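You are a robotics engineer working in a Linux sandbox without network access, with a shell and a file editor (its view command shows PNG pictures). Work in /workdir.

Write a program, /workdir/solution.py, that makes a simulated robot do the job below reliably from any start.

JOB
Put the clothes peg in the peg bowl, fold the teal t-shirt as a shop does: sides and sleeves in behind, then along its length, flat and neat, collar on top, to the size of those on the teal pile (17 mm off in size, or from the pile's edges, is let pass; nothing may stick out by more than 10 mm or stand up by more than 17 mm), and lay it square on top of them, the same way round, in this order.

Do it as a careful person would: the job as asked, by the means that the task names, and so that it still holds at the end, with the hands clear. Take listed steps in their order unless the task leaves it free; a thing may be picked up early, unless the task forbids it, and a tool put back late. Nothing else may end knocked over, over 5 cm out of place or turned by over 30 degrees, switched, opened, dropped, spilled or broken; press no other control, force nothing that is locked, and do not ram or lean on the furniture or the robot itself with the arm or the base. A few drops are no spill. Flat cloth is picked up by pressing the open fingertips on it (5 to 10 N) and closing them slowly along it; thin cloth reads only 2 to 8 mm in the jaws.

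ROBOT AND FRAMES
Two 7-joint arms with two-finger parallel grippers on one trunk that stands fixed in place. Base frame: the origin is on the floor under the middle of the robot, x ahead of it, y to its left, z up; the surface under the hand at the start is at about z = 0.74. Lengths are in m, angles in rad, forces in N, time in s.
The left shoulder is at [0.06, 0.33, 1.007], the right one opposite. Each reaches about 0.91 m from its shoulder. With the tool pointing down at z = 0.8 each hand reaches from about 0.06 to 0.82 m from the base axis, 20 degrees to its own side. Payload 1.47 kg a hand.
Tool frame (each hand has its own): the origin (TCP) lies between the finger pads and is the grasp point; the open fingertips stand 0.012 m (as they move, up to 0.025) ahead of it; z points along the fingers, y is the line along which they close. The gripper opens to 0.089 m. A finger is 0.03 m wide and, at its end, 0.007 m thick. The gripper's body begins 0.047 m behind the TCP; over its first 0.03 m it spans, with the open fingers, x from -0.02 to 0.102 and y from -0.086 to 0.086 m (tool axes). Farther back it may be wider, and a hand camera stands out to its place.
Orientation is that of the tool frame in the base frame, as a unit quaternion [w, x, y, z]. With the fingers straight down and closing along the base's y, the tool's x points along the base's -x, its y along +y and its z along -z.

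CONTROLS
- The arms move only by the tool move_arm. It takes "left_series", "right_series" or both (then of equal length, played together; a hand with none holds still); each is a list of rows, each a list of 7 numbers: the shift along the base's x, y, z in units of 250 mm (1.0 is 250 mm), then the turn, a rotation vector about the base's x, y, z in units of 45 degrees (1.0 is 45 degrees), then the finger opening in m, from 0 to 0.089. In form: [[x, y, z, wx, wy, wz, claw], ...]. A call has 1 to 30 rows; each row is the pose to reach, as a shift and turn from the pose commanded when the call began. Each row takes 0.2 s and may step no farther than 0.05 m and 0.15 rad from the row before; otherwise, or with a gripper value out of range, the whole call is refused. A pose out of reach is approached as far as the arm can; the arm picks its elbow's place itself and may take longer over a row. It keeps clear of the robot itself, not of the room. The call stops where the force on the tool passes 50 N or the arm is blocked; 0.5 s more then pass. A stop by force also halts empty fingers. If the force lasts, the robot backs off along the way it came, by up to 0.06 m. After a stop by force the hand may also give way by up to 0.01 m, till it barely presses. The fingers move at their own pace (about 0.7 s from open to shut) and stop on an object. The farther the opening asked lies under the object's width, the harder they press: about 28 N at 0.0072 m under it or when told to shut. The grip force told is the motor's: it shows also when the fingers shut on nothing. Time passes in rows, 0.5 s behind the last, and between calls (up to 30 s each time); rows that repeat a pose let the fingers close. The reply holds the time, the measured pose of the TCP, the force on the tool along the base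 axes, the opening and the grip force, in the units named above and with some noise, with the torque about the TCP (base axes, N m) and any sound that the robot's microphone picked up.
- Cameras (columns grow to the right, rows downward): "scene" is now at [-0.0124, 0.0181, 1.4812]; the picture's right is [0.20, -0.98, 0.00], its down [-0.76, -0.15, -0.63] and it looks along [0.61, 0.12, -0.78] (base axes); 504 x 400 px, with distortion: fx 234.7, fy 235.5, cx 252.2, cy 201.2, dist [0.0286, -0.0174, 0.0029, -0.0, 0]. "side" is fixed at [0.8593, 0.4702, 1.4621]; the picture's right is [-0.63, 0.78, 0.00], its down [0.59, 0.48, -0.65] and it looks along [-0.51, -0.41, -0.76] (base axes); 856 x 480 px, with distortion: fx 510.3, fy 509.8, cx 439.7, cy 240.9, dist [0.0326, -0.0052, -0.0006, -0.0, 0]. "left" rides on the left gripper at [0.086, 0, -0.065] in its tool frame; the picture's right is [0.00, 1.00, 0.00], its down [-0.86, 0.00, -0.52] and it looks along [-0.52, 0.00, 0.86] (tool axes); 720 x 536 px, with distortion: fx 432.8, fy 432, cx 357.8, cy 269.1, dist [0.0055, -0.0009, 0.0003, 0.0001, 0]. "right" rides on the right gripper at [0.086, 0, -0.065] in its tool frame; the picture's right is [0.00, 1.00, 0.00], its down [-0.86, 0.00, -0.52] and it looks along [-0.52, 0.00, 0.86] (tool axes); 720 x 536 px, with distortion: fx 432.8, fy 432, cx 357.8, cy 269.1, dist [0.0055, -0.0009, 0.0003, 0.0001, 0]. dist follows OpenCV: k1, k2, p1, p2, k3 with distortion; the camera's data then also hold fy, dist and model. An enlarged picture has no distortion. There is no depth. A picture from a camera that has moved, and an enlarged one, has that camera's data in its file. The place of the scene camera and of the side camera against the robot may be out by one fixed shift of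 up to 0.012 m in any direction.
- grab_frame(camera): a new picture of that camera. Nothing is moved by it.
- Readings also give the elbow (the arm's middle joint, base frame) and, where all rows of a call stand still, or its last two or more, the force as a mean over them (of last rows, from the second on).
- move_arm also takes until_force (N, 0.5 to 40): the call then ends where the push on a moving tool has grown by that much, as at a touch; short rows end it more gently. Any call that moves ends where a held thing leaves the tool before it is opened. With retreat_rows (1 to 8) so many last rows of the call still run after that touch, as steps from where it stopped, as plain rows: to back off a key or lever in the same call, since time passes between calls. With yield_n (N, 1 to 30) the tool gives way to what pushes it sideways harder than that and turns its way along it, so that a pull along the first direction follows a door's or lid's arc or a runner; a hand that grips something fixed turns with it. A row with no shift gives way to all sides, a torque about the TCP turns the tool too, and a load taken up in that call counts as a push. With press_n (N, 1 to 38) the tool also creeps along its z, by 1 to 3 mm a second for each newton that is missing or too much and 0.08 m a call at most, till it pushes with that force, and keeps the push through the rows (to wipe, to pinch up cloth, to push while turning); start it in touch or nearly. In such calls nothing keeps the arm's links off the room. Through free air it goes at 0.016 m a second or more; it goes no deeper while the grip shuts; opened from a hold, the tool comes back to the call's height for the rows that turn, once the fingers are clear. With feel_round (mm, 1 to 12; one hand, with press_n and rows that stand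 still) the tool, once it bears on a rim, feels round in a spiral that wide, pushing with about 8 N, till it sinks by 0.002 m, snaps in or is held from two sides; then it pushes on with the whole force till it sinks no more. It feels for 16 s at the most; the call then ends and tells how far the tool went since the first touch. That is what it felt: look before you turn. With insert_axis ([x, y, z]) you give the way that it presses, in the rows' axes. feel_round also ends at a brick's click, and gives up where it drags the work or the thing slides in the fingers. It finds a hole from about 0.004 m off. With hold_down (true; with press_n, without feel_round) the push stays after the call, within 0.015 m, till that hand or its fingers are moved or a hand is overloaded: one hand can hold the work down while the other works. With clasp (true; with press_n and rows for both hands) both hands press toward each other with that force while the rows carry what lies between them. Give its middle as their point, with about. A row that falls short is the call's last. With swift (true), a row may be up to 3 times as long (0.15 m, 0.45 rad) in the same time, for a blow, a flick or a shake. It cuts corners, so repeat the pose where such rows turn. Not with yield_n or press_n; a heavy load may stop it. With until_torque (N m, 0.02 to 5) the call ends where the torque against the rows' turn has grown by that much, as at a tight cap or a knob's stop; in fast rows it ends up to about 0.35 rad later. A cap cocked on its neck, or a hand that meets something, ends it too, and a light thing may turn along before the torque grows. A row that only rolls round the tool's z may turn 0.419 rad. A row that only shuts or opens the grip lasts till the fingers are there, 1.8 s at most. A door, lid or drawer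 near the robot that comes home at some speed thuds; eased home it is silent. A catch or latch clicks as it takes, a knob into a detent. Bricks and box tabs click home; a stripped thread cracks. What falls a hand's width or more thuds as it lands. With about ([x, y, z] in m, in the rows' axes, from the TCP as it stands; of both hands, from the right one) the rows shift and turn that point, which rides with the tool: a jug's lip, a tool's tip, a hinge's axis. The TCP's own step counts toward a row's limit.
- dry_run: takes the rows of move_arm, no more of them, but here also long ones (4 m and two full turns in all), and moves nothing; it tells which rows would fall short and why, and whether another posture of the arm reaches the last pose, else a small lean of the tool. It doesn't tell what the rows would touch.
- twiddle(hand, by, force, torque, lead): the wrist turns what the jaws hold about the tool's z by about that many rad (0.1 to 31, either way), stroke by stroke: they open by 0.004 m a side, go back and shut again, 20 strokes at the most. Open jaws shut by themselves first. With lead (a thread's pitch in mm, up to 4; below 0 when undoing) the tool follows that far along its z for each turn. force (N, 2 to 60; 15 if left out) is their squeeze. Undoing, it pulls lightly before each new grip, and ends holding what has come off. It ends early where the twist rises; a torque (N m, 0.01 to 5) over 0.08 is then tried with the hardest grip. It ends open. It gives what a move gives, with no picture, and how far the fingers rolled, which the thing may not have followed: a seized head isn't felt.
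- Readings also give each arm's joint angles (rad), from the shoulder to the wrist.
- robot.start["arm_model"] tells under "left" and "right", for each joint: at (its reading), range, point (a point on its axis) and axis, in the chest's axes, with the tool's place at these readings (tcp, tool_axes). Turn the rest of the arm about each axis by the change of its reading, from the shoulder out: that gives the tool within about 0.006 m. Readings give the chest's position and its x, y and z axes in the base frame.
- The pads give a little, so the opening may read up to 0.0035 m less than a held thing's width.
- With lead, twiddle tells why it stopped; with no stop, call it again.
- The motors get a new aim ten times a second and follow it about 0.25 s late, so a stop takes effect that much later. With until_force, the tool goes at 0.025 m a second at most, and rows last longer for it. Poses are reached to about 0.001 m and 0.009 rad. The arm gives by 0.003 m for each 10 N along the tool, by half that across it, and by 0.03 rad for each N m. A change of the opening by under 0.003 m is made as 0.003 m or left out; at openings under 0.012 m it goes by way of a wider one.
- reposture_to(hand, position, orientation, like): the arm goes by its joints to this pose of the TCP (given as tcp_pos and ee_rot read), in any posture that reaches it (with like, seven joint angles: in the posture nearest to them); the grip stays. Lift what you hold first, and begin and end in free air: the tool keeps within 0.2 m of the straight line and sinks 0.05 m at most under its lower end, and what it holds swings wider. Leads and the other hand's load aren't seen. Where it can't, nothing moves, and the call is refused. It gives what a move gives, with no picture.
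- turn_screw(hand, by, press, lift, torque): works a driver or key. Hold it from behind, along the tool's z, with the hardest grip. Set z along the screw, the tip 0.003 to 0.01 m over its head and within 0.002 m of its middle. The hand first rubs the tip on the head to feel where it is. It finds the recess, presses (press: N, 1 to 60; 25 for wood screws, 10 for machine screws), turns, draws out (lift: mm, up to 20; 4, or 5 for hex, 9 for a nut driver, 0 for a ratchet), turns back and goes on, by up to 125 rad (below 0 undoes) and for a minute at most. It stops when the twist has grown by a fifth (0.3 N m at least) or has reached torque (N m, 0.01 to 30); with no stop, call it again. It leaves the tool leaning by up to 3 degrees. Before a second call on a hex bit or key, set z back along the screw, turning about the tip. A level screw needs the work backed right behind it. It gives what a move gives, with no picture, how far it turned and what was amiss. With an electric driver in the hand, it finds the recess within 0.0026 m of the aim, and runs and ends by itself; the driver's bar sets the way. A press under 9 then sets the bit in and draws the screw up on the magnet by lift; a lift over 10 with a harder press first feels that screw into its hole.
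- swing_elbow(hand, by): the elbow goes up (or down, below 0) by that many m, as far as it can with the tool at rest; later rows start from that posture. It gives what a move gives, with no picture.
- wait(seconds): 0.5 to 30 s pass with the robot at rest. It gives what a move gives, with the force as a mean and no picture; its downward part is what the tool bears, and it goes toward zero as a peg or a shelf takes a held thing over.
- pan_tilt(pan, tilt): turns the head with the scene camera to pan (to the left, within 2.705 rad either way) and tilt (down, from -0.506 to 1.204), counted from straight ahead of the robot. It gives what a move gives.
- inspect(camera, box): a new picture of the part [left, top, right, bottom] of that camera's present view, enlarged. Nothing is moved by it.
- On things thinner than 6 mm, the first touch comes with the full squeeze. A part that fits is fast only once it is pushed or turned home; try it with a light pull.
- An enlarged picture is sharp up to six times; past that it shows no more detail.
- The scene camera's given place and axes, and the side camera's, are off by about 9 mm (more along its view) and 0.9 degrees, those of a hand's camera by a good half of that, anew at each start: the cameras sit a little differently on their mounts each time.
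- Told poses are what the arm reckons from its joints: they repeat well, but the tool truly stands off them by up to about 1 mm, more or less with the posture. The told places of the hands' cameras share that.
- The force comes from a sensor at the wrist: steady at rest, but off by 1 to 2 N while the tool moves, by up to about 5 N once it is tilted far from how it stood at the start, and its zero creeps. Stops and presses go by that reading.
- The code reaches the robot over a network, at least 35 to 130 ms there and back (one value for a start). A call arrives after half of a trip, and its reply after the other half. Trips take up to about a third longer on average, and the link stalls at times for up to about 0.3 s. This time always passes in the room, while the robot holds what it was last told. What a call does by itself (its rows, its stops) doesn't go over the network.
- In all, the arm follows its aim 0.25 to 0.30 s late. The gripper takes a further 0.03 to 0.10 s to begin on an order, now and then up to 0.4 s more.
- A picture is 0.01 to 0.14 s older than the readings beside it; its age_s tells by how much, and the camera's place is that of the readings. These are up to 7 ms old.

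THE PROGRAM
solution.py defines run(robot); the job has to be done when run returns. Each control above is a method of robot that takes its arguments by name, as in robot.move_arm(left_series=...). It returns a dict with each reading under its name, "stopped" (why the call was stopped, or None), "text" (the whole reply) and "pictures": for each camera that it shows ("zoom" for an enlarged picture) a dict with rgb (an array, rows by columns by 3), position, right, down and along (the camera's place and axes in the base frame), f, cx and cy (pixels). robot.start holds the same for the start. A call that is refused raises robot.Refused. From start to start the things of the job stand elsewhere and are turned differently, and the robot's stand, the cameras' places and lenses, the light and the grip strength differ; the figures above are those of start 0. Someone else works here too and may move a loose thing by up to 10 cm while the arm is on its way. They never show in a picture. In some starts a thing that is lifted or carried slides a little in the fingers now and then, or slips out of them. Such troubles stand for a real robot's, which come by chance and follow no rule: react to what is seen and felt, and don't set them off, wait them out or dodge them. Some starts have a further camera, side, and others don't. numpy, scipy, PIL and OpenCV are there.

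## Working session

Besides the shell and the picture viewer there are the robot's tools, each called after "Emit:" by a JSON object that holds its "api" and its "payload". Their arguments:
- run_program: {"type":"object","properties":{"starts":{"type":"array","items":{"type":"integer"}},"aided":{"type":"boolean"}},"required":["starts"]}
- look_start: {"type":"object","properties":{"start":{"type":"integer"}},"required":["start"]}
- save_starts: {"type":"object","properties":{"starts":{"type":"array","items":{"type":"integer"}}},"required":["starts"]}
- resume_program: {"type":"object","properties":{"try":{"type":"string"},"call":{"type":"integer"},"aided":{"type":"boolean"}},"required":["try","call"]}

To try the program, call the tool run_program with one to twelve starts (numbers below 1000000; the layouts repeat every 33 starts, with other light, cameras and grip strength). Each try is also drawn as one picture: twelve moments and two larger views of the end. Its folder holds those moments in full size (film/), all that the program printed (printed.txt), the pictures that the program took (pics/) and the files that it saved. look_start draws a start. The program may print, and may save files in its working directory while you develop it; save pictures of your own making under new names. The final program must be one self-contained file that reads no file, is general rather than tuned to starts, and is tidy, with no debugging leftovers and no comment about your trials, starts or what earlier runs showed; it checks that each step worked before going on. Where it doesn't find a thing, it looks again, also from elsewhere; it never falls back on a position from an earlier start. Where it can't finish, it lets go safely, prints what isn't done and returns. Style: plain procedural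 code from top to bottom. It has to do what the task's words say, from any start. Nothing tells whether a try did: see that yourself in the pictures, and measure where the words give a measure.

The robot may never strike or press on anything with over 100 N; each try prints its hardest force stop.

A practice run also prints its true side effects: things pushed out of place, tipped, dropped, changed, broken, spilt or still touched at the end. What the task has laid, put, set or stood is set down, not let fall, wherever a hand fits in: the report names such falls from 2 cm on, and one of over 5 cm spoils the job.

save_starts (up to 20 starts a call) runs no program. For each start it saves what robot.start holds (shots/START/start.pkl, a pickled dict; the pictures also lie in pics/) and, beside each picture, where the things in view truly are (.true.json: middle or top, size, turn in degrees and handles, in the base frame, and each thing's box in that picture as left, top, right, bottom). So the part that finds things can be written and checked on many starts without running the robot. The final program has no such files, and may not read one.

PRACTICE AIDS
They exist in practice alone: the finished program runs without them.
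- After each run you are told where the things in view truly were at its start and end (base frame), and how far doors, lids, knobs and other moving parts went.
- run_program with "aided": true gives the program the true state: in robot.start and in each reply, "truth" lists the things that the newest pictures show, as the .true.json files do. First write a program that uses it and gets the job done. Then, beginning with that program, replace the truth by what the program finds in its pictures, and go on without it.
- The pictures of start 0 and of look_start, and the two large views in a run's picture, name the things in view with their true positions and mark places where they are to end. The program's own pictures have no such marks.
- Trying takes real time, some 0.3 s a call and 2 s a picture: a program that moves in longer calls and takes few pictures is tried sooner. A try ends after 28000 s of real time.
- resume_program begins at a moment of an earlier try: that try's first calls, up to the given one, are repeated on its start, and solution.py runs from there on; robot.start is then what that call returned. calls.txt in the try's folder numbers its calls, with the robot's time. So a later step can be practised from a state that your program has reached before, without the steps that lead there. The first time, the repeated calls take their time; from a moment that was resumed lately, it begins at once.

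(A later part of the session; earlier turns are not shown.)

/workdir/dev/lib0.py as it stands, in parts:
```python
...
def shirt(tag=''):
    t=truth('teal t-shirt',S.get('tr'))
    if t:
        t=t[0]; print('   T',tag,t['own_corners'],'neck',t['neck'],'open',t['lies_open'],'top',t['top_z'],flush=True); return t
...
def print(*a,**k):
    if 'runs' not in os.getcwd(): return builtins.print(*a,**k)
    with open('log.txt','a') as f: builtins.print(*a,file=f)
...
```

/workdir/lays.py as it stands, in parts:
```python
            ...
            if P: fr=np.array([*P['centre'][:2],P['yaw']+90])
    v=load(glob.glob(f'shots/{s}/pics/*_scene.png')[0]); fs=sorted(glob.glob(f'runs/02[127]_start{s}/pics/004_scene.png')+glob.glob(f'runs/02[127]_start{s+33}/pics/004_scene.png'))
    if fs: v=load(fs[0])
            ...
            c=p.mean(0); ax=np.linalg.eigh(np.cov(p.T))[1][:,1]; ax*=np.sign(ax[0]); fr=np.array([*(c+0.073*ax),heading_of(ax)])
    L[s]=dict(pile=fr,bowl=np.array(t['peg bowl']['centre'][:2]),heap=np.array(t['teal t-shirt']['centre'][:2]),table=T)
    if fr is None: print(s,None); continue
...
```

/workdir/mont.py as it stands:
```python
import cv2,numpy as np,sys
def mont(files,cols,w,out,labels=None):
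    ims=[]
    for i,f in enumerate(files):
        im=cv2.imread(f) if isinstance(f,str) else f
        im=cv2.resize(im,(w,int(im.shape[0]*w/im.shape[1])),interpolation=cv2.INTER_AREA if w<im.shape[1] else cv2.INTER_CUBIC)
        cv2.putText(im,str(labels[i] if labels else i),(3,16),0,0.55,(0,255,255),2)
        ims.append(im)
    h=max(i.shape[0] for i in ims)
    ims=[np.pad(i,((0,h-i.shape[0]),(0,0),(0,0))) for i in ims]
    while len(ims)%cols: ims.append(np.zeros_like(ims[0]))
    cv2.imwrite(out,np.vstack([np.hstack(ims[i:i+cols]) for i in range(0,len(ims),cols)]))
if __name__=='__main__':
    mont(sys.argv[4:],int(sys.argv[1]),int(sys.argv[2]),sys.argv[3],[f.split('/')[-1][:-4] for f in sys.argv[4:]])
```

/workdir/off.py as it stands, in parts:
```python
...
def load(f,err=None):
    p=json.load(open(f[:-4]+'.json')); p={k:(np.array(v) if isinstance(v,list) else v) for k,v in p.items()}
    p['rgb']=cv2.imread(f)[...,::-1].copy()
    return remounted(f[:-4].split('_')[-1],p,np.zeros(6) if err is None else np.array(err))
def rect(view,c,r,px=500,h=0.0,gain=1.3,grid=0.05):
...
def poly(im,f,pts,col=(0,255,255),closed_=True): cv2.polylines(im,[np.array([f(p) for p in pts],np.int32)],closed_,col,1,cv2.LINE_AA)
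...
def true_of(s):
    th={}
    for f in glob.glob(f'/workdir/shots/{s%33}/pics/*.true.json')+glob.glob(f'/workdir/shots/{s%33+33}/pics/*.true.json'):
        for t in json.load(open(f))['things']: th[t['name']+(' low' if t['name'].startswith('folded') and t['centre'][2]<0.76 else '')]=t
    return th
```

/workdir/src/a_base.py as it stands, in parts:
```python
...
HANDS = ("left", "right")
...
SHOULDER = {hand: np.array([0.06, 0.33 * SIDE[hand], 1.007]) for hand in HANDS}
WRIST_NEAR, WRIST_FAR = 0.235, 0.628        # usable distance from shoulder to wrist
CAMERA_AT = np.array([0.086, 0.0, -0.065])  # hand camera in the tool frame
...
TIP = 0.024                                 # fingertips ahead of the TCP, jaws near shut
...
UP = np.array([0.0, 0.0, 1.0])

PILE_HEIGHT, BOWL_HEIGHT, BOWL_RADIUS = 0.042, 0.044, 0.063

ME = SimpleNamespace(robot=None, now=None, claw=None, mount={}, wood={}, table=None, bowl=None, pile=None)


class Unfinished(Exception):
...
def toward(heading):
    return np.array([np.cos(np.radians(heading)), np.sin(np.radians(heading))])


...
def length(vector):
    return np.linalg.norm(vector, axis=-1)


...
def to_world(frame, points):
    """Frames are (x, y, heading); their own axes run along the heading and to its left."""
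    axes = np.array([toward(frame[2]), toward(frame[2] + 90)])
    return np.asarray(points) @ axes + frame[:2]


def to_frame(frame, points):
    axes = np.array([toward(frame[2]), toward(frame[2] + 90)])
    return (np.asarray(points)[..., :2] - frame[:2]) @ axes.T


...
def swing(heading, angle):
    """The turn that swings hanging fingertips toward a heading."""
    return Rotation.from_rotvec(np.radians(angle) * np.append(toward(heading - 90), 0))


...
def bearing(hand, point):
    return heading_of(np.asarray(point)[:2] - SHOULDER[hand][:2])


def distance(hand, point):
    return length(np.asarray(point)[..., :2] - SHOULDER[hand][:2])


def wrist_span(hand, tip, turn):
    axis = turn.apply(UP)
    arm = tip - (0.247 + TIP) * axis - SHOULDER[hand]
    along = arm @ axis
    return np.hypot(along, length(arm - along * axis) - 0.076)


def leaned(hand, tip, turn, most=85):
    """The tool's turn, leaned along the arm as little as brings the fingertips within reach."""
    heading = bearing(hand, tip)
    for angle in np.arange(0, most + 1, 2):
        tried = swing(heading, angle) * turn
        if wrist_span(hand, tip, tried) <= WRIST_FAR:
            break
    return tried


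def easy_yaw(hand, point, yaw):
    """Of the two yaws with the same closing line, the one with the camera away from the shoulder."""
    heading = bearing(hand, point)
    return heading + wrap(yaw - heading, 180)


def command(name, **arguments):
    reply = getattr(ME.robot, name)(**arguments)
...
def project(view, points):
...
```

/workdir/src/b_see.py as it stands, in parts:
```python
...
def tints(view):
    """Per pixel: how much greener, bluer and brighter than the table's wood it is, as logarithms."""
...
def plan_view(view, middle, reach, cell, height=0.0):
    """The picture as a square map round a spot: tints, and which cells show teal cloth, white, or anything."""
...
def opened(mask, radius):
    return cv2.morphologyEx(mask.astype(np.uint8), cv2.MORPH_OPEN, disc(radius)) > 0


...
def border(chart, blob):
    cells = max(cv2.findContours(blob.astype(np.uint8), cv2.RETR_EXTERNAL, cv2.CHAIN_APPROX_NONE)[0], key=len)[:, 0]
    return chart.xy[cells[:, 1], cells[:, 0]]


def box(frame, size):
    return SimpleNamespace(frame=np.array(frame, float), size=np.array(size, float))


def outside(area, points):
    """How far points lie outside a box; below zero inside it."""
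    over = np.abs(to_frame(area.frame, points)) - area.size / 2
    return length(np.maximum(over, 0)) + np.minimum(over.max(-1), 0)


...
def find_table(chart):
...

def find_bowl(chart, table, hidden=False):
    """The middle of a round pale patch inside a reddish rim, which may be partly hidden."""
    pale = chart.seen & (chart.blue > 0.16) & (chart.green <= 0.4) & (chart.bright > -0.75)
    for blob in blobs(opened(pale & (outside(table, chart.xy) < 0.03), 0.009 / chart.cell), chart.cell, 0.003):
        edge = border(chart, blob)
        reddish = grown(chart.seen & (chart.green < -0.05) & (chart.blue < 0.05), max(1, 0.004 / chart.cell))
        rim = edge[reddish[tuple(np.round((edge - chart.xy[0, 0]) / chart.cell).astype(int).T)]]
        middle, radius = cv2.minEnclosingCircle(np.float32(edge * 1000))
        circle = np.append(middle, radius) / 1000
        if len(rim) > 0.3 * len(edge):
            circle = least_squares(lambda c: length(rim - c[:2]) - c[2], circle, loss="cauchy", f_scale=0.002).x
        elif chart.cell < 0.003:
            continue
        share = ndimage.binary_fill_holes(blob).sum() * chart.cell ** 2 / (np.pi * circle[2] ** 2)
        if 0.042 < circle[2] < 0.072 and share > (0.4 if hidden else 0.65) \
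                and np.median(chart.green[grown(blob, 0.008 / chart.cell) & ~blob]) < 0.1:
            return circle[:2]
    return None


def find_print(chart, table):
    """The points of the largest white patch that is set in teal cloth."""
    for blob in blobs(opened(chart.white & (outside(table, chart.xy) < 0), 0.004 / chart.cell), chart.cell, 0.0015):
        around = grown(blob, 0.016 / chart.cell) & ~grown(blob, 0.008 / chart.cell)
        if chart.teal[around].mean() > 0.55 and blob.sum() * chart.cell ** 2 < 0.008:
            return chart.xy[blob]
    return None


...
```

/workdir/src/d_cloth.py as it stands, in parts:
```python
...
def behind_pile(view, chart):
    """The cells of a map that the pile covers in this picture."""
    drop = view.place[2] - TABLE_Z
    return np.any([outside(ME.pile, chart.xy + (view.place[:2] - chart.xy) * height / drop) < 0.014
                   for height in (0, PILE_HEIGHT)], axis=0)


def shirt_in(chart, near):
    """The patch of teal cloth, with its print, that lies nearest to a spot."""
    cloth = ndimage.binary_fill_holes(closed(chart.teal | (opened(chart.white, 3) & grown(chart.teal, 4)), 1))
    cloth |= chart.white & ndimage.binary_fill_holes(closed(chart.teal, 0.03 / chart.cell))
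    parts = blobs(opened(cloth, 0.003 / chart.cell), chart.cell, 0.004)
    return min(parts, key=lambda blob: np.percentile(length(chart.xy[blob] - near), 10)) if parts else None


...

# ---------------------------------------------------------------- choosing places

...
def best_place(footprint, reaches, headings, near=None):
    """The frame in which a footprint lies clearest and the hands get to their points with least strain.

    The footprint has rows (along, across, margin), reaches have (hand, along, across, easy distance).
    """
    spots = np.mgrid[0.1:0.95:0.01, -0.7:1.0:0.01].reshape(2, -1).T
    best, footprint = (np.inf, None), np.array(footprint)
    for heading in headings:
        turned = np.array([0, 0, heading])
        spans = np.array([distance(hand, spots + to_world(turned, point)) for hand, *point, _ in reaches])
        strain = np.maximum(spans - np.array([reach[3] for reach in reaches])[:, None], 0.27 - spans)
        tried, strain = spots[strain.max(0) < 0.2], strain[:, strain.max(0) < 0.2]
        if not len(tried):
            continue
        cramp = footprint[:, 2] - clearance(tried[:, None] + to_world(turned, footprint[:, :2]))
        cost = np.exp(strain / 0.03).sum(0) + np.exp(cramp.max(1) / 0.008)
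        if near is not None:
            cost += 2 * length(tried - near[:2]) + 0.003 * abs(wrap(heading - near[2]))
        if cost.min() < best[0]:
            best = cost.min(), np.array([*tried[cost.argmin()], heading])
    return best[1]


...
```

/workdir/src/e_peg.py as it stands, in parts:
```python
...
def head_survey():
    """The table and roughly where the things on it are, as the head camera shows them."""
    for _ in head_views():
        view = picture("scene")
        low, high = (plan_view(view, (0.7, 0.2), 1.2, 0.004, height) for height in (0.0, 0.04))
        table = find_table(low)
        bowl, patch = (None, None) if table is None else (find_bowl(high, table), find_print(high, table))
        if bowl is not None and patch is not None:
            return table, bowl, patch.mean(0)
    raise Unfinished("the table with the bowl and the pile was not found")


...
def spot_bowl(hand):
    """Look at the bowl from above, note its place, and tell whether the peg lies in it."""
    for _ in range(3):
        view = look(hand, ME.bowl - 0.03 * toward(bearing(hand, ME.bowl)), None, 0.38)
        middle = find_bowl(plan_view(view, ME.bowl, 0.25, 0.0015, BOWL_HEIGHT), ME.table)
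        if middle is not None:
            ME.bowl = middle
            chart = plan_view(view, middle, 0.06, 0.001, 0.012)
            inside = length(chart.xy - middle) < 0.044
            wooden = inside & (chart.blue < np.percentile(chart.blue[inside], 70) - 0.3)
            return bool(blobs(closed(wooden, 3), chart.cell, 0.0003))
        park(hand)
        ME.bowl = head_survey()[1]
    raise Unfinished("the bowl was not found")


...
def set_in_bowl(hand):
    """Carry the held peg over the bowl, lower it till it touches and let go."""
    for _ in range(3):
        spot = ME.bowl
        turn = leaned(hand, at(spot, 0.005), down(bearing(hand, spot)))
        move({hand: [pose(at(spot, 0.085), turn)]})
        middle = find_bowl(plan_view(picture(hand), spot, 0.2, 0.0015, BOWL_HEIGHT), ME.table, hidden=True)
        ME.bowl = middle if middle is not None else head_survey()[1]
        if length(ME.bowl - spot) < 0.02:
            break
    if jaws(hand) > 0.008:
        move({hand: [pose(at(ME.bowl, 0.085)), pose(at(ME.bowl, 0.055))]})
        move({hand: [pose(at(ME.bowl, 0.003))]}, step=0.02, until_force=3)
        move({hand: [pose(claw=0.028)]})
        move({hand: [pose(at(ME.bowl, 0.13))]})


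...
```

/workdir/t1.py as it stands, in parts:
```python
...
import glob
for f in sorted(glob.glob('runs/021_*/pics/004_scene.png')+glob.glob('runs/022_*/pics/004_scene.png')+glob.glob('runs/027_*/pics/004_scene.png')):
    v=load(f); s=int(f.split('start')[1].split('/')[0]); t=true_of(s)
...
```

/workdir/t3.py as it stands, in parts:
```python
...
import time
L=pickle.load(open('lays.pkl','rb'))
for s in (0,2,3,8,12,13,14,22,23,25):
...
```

View /workdir/v/a.png

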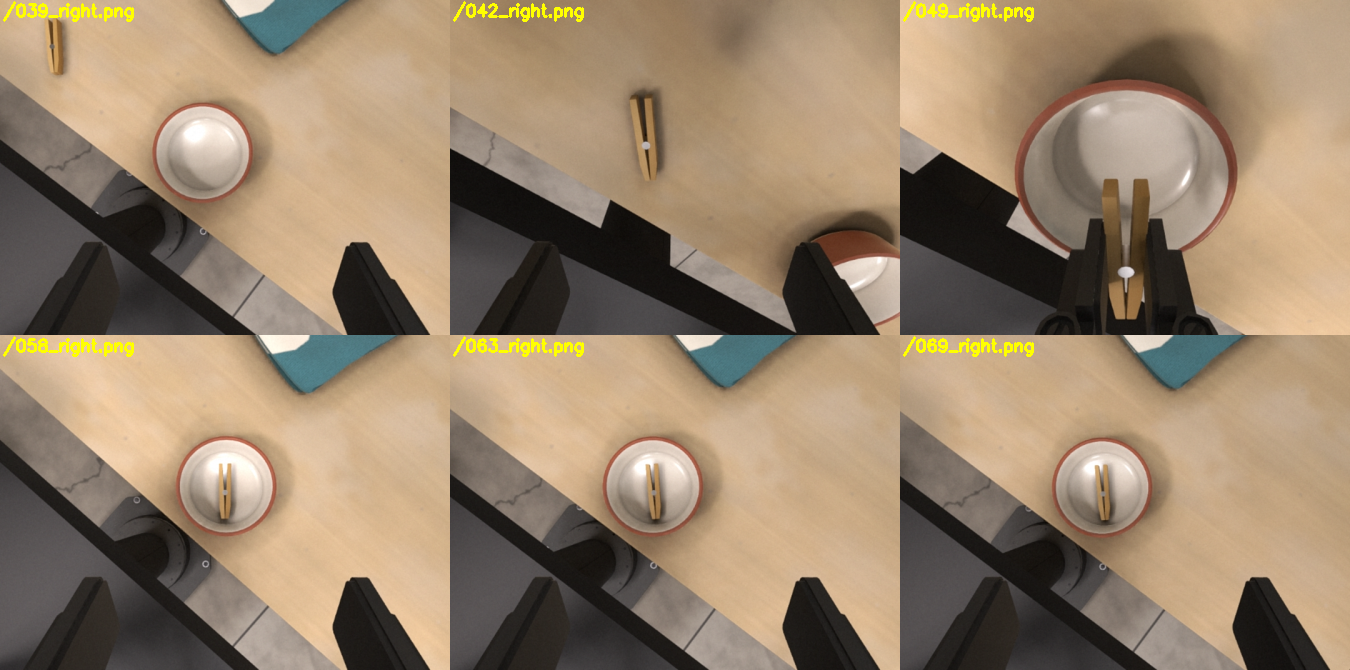

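```bash
cd /workdir && python3 - <<'E'
from off import *
v=load('runs/046_start17/pics/058_right.png'); tints(load('runs/046_start17/pics/039_right.png'))
ch=plan_view(v,np.array([0.344,-0.081]),0.12,0.0015,BOWL_HEIGHT)
print(ME.wood)
def n(a,lo,hi): return cv2.resize(np.uint8(np.clip((a-lo)/(hi-lo),0,1)*255)[::-1,::-1],(400,400),interpolation=cv2.INTER_NEAREST)
pale = ch.seen & (ch.blue > 0.16) & (ch.green <= 0.4) & (ch.bright > -0.75)
cv2.imwrite('v/a.png',np.hstack([n(ch.green,-.5,.5),n(ch.blue,-.5,.5),n(pale*1.,0,1),n(opened(pale,6)*1.,0,1)]))
E
```

```text
{'right': array([-0.15206003, -0.3571062 ,  5.261587  ], dtype=float32)}
```

View /workdir/v/a.png

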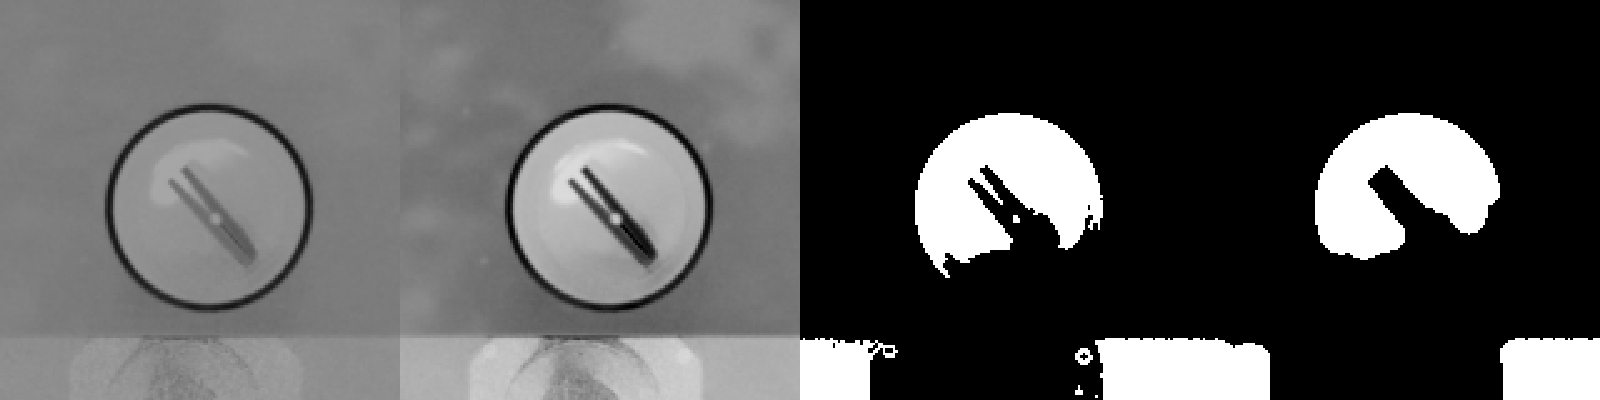

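```bash
cd /workdir && python3 - <<'E'
import re
s=open('src/b_see.py').read()
a=s.index('def find_bowl'); b=s.index('def find_print')
new='''def find_bowl(chart, table):
    """The middle of a reddish ring of the bowl's size round a pale patch; a part of it may be hidden."""
    steps = np.arange(-int(0.07 / chart.cell), int(0.07 / chart.cell) + 1) * chart.cell
    radius = np.hypot(*np.meshgrid(steps, steps))

    def mean_in(shape, values):
        return cv2.filter2D(np.float32(values * chart.seen), -1, np.float32(shape / shape.sum()))

    red = np.clip(-chart.green / 0.25, 0, 1)
    pale = mean_in(radius < BOWL_RADIUS - 0.01, np.clip(chart.blue / 0.25, 0, 1) * (chart.green < 0.4))
    ring = mean_in(np.abs(radius - BOWL_RADIUS + 0.003) < 0.003, red) - mean_in(radius < BOWL_RADIUS - 0.01, red)
    score = ring * pale * (outside(table, chart.xy) < 0)
    return chart.xy.reshape(-1, 2)[score.argmax()] if score.max() > 0.07 else None


'''
open('src/b_see.py','w').write(s[:a]+new+s[b:])
s=open('src/e_peg.py').read().replace(", ME.table, hidden=True)",", ME.table)"); open('src/e_peg.py','w').write(s)
E
cat > t4.py <<'E'
from off import *
L=pickle.load(open('lays.pkl','rb'))
src=open('src/b_see.py').read()
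exec(src[src.index('def find_bowl'):src.index('def find_print')].replace("chart.xy.reshape(-1, 2)[score.argmax()] if score.max() > 0.07 else None","(chart.xy.reshape(-1, 2)[score.argmax()],score.max(),score[length(chart.xy-chart.xy.reshape(-1, 2)[score.argmax()])>0.05].max())").replace('find_bowl','fb'))
out=[]
for d in sorted(glob.glob('runs/021_*')+glob.glob('runs/027_*')+glob.glob('runs/046_*')):
    s=int(d.split('start')[1]); tb=np.array(true_of(s)['peg bowl']['centre'][:2]); ME.wood={}
    fs=sorted(glob.glob(d+'/pics/*_scene.png'))[1:2]
    for f in fs:
        v=load(f); low,high=(plan_view(v,(0.7,0.2),1.2,0.004,h) for h in(0,0.04)); t=find_table(low)
        if t is None: print(d,'no table'); continue
        p,a,b=fb(high,t); out.append((s,round(length(p-tb)*1000),round(float(a),2),round(float(b),2)))
    if '021' in d or t is None: continue
    o=[]
    for f in sorted(glob.glob(d+'/pics/*_left.png')+glob.glob(d+'/pics/*_right.png'))[2:18]:
        v=load(f); tints(v)
        if length(v.place[:2]-tb)<0.13 and v.axes[2,2]<-0.7:
            p,a,b=fb(plan_view(v,tb,0.25,0.0015,BOWL_HEIGHT),t); o.append((round(length(p-tb)*1000),round(float(a),2),round(float(b),2)))
    print(s,o)
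print(out)
E
python3 t4.py
```

```text
13 [(6, 0.73, 0.04), (7, 0.68, 0.03), (7, 0.73, 0.03), (6, 0.68, 0.03), (6, 0.44, 0.04), (7, 0.57, 0.03)]
14 [(8, 0.67, 0.03), (8, 0.63, 0.04), (10, 0.3, 0.04), (8, 0.53, 0.04)]
17 [(9, 0.66, 0.02), (10, 0.67, 0.04), (8, 0.67, 0.04), (5, 0.29, 0.03), (8, 0.54, 0.03)]
19 [(1, 0.77, 0.05), (5, 0.77, 0.05), (6, 0.62, 0.04), (1, 0.17, 0.02), (7, 0.52, 0.04)]
20 [(3, 0.44, 0.05), (4, 0.52, 0.07), (6, 0.48, 0.07), (6, 0.33, 0.01), (6, 0.83, 0.06), (5, 0.82, 0.07), (7, 0.42, 0.04), (5, 0.7, 0.07)]
21 [(6, 0.73, 0.03), (1, 0.7, 0.05), (6, 0.76, 0.05), (7, 0.42, 0.03), (6, 0.66, 0.04)]
24 [(4, 0.73, 0.04), (6, 0.66, 0.05), (3, 0.49, 0.02), (4, 0.77, 0.04), (6, 0.63, 0.05), (6, 0.36, 0.04), (6, 0.5, 0.05)]
26 []
0 [(3, 0.68, 0.05), (3, 0.69, 0.06), (4, 0.71, 0.07), (6, 0.54, 0.02), (5, 0.81, 0.06), (4, 0.8, 0.07), (3, 0.41, 0.04), (4, 0.68, 0.07)]
10 [(3, 0.78, 0.07), (6, 0.73, 0.05), (4, 0.65, 0.05), (3, 0.26, 0.03), (4, 0.52, 0.03)]
13 [(6, 0.73, 0.04), (7, 0.68, 0.03), (7, 0.73, 0.03), (6, 0.75, 0.04), (2, 0.33, 0.03), (6, 0.64, 0.04)]
17 [(10, 0.65, 0.02), (10, 0.67, 0.04), (8, 0.67, 0.04), (5, 0.3, 0.03), (8, 0.53, 0.03), (8, 0.53, 0.03), (8, 0.53, 0.03)]
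3 [(7, 0.8, 0.04), (8, 0.71, 0.03), (7, 0.83, 0.04), (7, 0.71, 0.04), (7, 0.38, 0.03), (7, 0.58, 0.04)]
4 [(1, 0.75, 0.03), (1, 0.78, 0.04), (1, 0.77, 0.04), (3, 0.45, 0.03), (1, 0.66, 0.04)]
[(0, 25, 0.3, 0.08), (1, 22, 0.32, 0.1), (10, 11, 0.25, 0.07), (11, 9, 0.33, 0.08), (2, 1, 0.24, 0.06), (3, 4, 0.28, 0.07), (4, 11, 0.33, 0.07), (5, 16, 0.24, 0.08), (6, 2, 0.39, 0.08), (7, 9, 0.29, 0.07), (8, 18, 0.27, 0.07), (9, 4, 0.3, 0.08), (13, 16, 0.31, 0.09), (14, 17, 0.39, 0.06), (17, 22, 0.3, 0.08), (19, 11, 0.33, 0.08), (20, 19, 0.29, 0.07), (21, 1, 0.31, 0.08), (24, 3, 0.31, 0.08), (26, 6, 0.29, 0.08), (0, 27, 0.29, 0.08), (10, 11, 0.26, 0.08), (13, 16, 0.31, 0.09), (17, 22, 0.3, 0.08), (3, 4, 0.28, 0.08), (4, 11, 0.33, 0.07)]
```

```bash
cd /workdir && sed -i 's/score.max() > 0.07/score.max() > 0.12/' src/b_see.py
python3 - <<'E'
from off import *
ims=[]
for f,fr in ((sorted(glob.glob('runs/046_start13/pics/*_left.png'))[-1],(0.43,0.055,58)),(sorted(glob.glob('runs/046_start0/pics/*_left.png'))[-1],(0.44,0.33,-10)),(sorted(glob.glob('runs/023_start58/pics/*_left.png')+glob.glob('runs/023_start58/pics/*_right.png'))[-1],(0.36,0.07,0))):
    print(f); v=load(f); fr=np.array(fr)
    U,V=np.meshgrid(np.arange(0.52,-0.06,-0.001),np.arange(0.29,-0.29,-0.001),indexing='ij')
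    P=to_world(fr,np.stack([U,V],-1)); uv=project(v,np.dstack([P,np.full(U.shape,0.744)])).astype(np.float32)
    im=cv2.remap(v.rgb[...,::-1].copy(),uv,None,cv2.INTER_CUBIC)
    for u in np.arange(0,0.51,0.05):
        for w in np.arange(-0.25,0.26,0.05): cv2.circle(im,(int(round((0.29-w)*1000)),int(round((0.52-u)*1000))),1,(0,0,255),-1)
    ims.append(im)
cv2.imwrite('v/a.png',np.hstack(ims))
E
```

```text
runs/046_start13/pics/114_left.png
runs/046_start0/pics/111_left.png
runs/023_start58/pics/099_left.png
```

View /workdir/v/a.png

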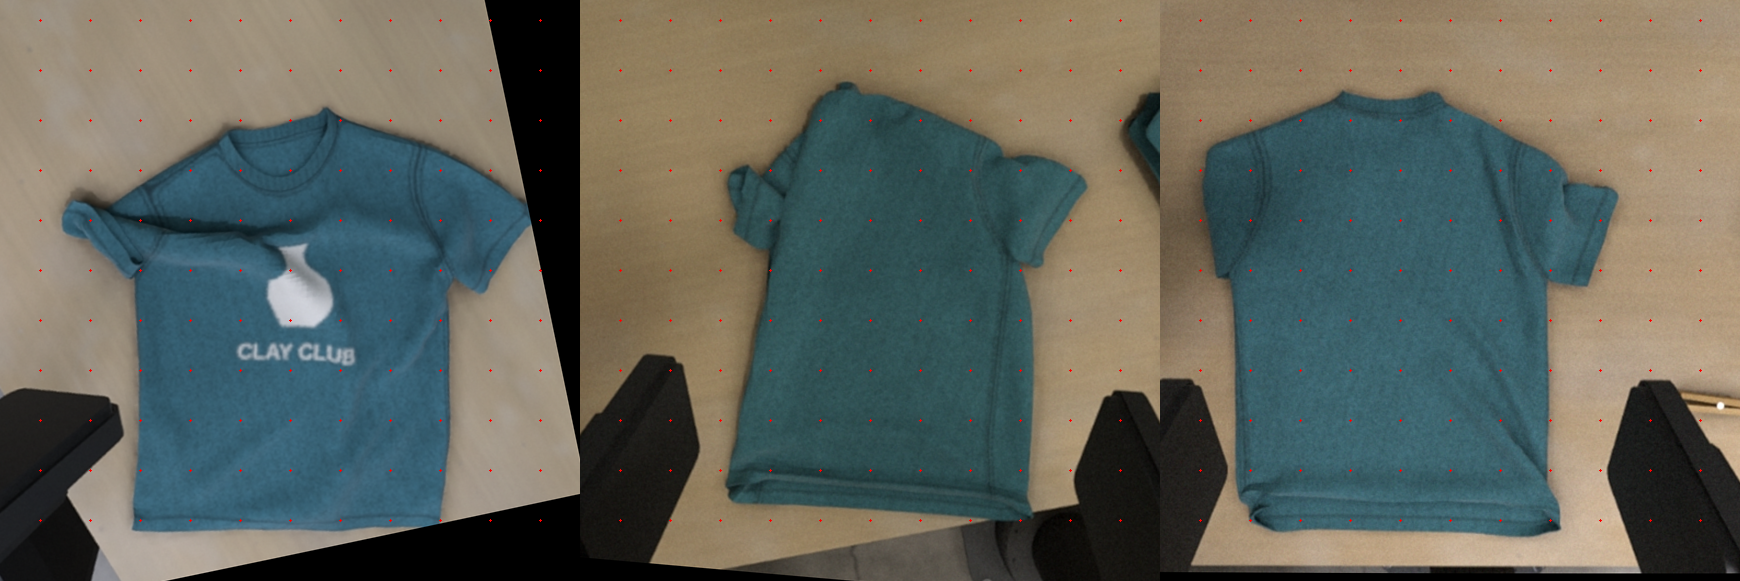

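```bash
cd /workdir && python3 - <<'E'
s=open('src/a_base.py').read()
a=s.index('def leaned'); b=s.index('def easy_yaw')
s=s[:a]+'''def leaned(hand, tip, turn, most=85):
    """The tool's turn, leaned as little as brings the fingertips within reach and the wrist clear of the shoulders."""
    heading = bearing(hand, tip)
    for angle in np.arange(0, most + 1, 2):
        tried = swing(heading, angle) * turn
        if wrist_span(hand, tip, tried) <= WRIST_FAR:
            break
    for _ in range(30):
        wrist = tip - (WRIST_AT + TIP) * tried.apply(UP)
        near = min(HANDS, key=lambda side: length(wrist - SHOULDER[side]))
        if length(wrist - SHOULDER[near]) > WRIST_NEAR[near == hand]:
            break
        tried = swing(bearing(near, tip), -2) * tried
    return tried


'''+s[b:]
s=s.replace("WRIST_NEAR, WRIST_FAR = 0.235, 0.628        # usable distance from shoulder to wrist",
"WRIST_AT = 0.247                            # wrist behind the TCP\nWRIST_NEAR = (0.20, 0.26)                   # its least distance from the other and from its own shoulder\nWRIST_FAR = 0.628                           # its greatest distance from its own shoulder")
s=s.replace("(0.247 + TIP) * axis","(WRIST_AT + TIP) * axis")
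open('src/a_base.py','w').write(s)

s=open('src/d_cloth.py').read()
s=s.replace('''        strain = np.maximum(spans - np.array([reach[3] for reach in reaches])[:, None], 0.27 - spans)
''','''        nearest = np.array([np.minimum(*(distance(hand, spots + to_world(turned, point)) for hand in HANDS))
                            for _, *point, _ in reaches])
        strain = np.maximum(spans - np.array([reach[3] for reach in reaches])[:, None], 0.28 - nearest)
''')
a=s.index('# ---------------------------------------------------------------- choosing places')
s=s[:a]+'''def inside_shape(half, points, margin=0.0):
    """How deep points lie inside a symmetric shape given by its left half, less a margin."""
    corners = np.array(half + [(along, -across) for along, across in half[::-1]], np.float32) * 1000
    flat = np.reshape(points, (-1, 2)) * 1000
    depth = [cv2.pointPolygonTest(corners, (float(u), float(v)), True) for u, v in flat]
    return np.reshape(depth, np.shape(points)[:-1]) / 1000 - margin


def fit_shirt(shirt):
    """Match the shape of a spread shirt: its frame from the hem's middle toward the collar, and the misfit area."""
    cell = 4 * shirt.cell
    cloth = np.float32(shirt.cloth[::4, ::4])
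    grid = np.moveaxis(np.mgrid[-50:51, -50:51], 0, -1) * cell
    weights = np.float32(0.5 * (inside_shape(SHIRT_SHAPE, grid + [0.22, 0]) > 0)
                         + 0.5 * (inside_shape(BODY_SHAPE, grid + [0.22, 0]) > 0))
    best = 0, None
    for heading in range(-180, 180, 4):
        score = cv2.filter2D(cloth, -1, cv2.warpAffine(weights, cv2.getRotationMatrix2D((50, 50), heading, 1), (101, 101)))
        if score.max() > best[0]:
            middle = shirt.xy[::4, ::4].reshape(-1, 2)[score.argmax()]
            best = score.max(), np.array([*(middle - 0.22 * toward(heading)), heading])
    frame = least_squares(lambda frame: inside_shape(SHIRT_SHAPE, to_frame(frame, shirt.outline[::4])), best[1],
                          loss="cauchy", f_scale=0.006, x_scale=[0.01, 0.01, 2], diff_step=1e-3).x
    local = to_frame(frame, shirt.xy[::4, ::4])
    near = length(local - [0.22, 0]) < 0.42
    missing = (inside_shape(BODY_SHAPE, local[near], 0.012) > 0) & (cloth[near] == 0)
    extra = (inside_shape(SHIRT_SHAPE, local[near], -0.015) < 0) & (cloth[near] > 0)
    return frame, (missing.sum() + extra.sum()) * cell ** 2


def edge_at(local, side, along, within=0.015):
    """How far an outline, given in a frame, stands out to one side at that place along the frame."""
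    across = side * local[np.abs(local[:, 0] - along) < within, 1]
    return across.max() if len(across) else 0.0


'''+s[a:]
open('src/d_cloth.py','w').write(s)
s=open('src/a_base.py').read()
s=s.replace('''BOWL_RADIUS = 0.042, 0.044, 0.063
''','''BOWL_RADIUS = 0.042, 0.044, 0.063
# The left half of the spread shirt as (along from the hem, across), with its sleeve and without.
SHIRT_SHAPE = [(0, 0.155), (0.255, 0.155), (0.24, 0.195), (0.33, 0.24), (0.395, 0.135), (0.435, 0.05)]
BODY_SHAPE = [(0, 0.155), (0.37, 0.15), (0.395, 0.135), (0.435, 0.05)]
''')
open('src/a_base.py','w').write(s)
E
cat > t5.py <<'E'
from off import *
import time
ims=[]
for f,s in [(sorted(glob.glob(f'runs/046_start{s}/pics/*_left.png'))[-1],s) for s in (0,4,10,13)]+[('runs/023_start58/pics/099_left.png',58),(sorted(glob.glob('runs/046_start0/pics/*_left.png'))[-2],0)]:
    lay=pickle.load(open(f'runs/046_start{s if s<50 else 13}/lay.pkl','rb')); ME.pile=lay['pile'] if s<50 else box([0,-1,0],[.1,.1]); ME.wood=lay['wood']
    v=load(f); near=v.place[:2]; ch=plan_view(v,near,0.6,0.0015,0.004); ch.teal&=~behind_pile(v,ch); ch.cloth=shirt_in(ch,near); ch.outline=border(ch,ch.cloth); ch.points=ch.xy[ch.cloth]
    t=time.time(); fr,mis=fit_shirt(ch); print(s,fr.round(3),round(mis,4),round(time.time()-t,2))
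    im,g=rect(v,ch.points.mean(0),0.33,330,grid=0); poly(im,g,to_world(fr,np.array(SHIRT_SHAPE+[(a,-b) for a,b in SHIRT_SHAPE[::-1]]))); ims.append(im)
cv2.imwrite('v/a.png',np.vstack([np.hstack(ims[:3]),np.hstack(ims[3:])]))
E
python3 t5.py
```

```text
0 [  0.447   0.311 -14.881] 0.0091 0.31
4 [  0.358   0.459 -30.363] 0.0165 0.31
10 [ 0.476  0.113 50.914] 0.0073 0.33
13 [4.2300e-01 5.1000e-02 5.6654e+01] 0.009 0.31
58 [0.348 0.127 0.892] 0.0 0.31
0 [  0.483   0.55  -94.495] 0.0536 0.33
```

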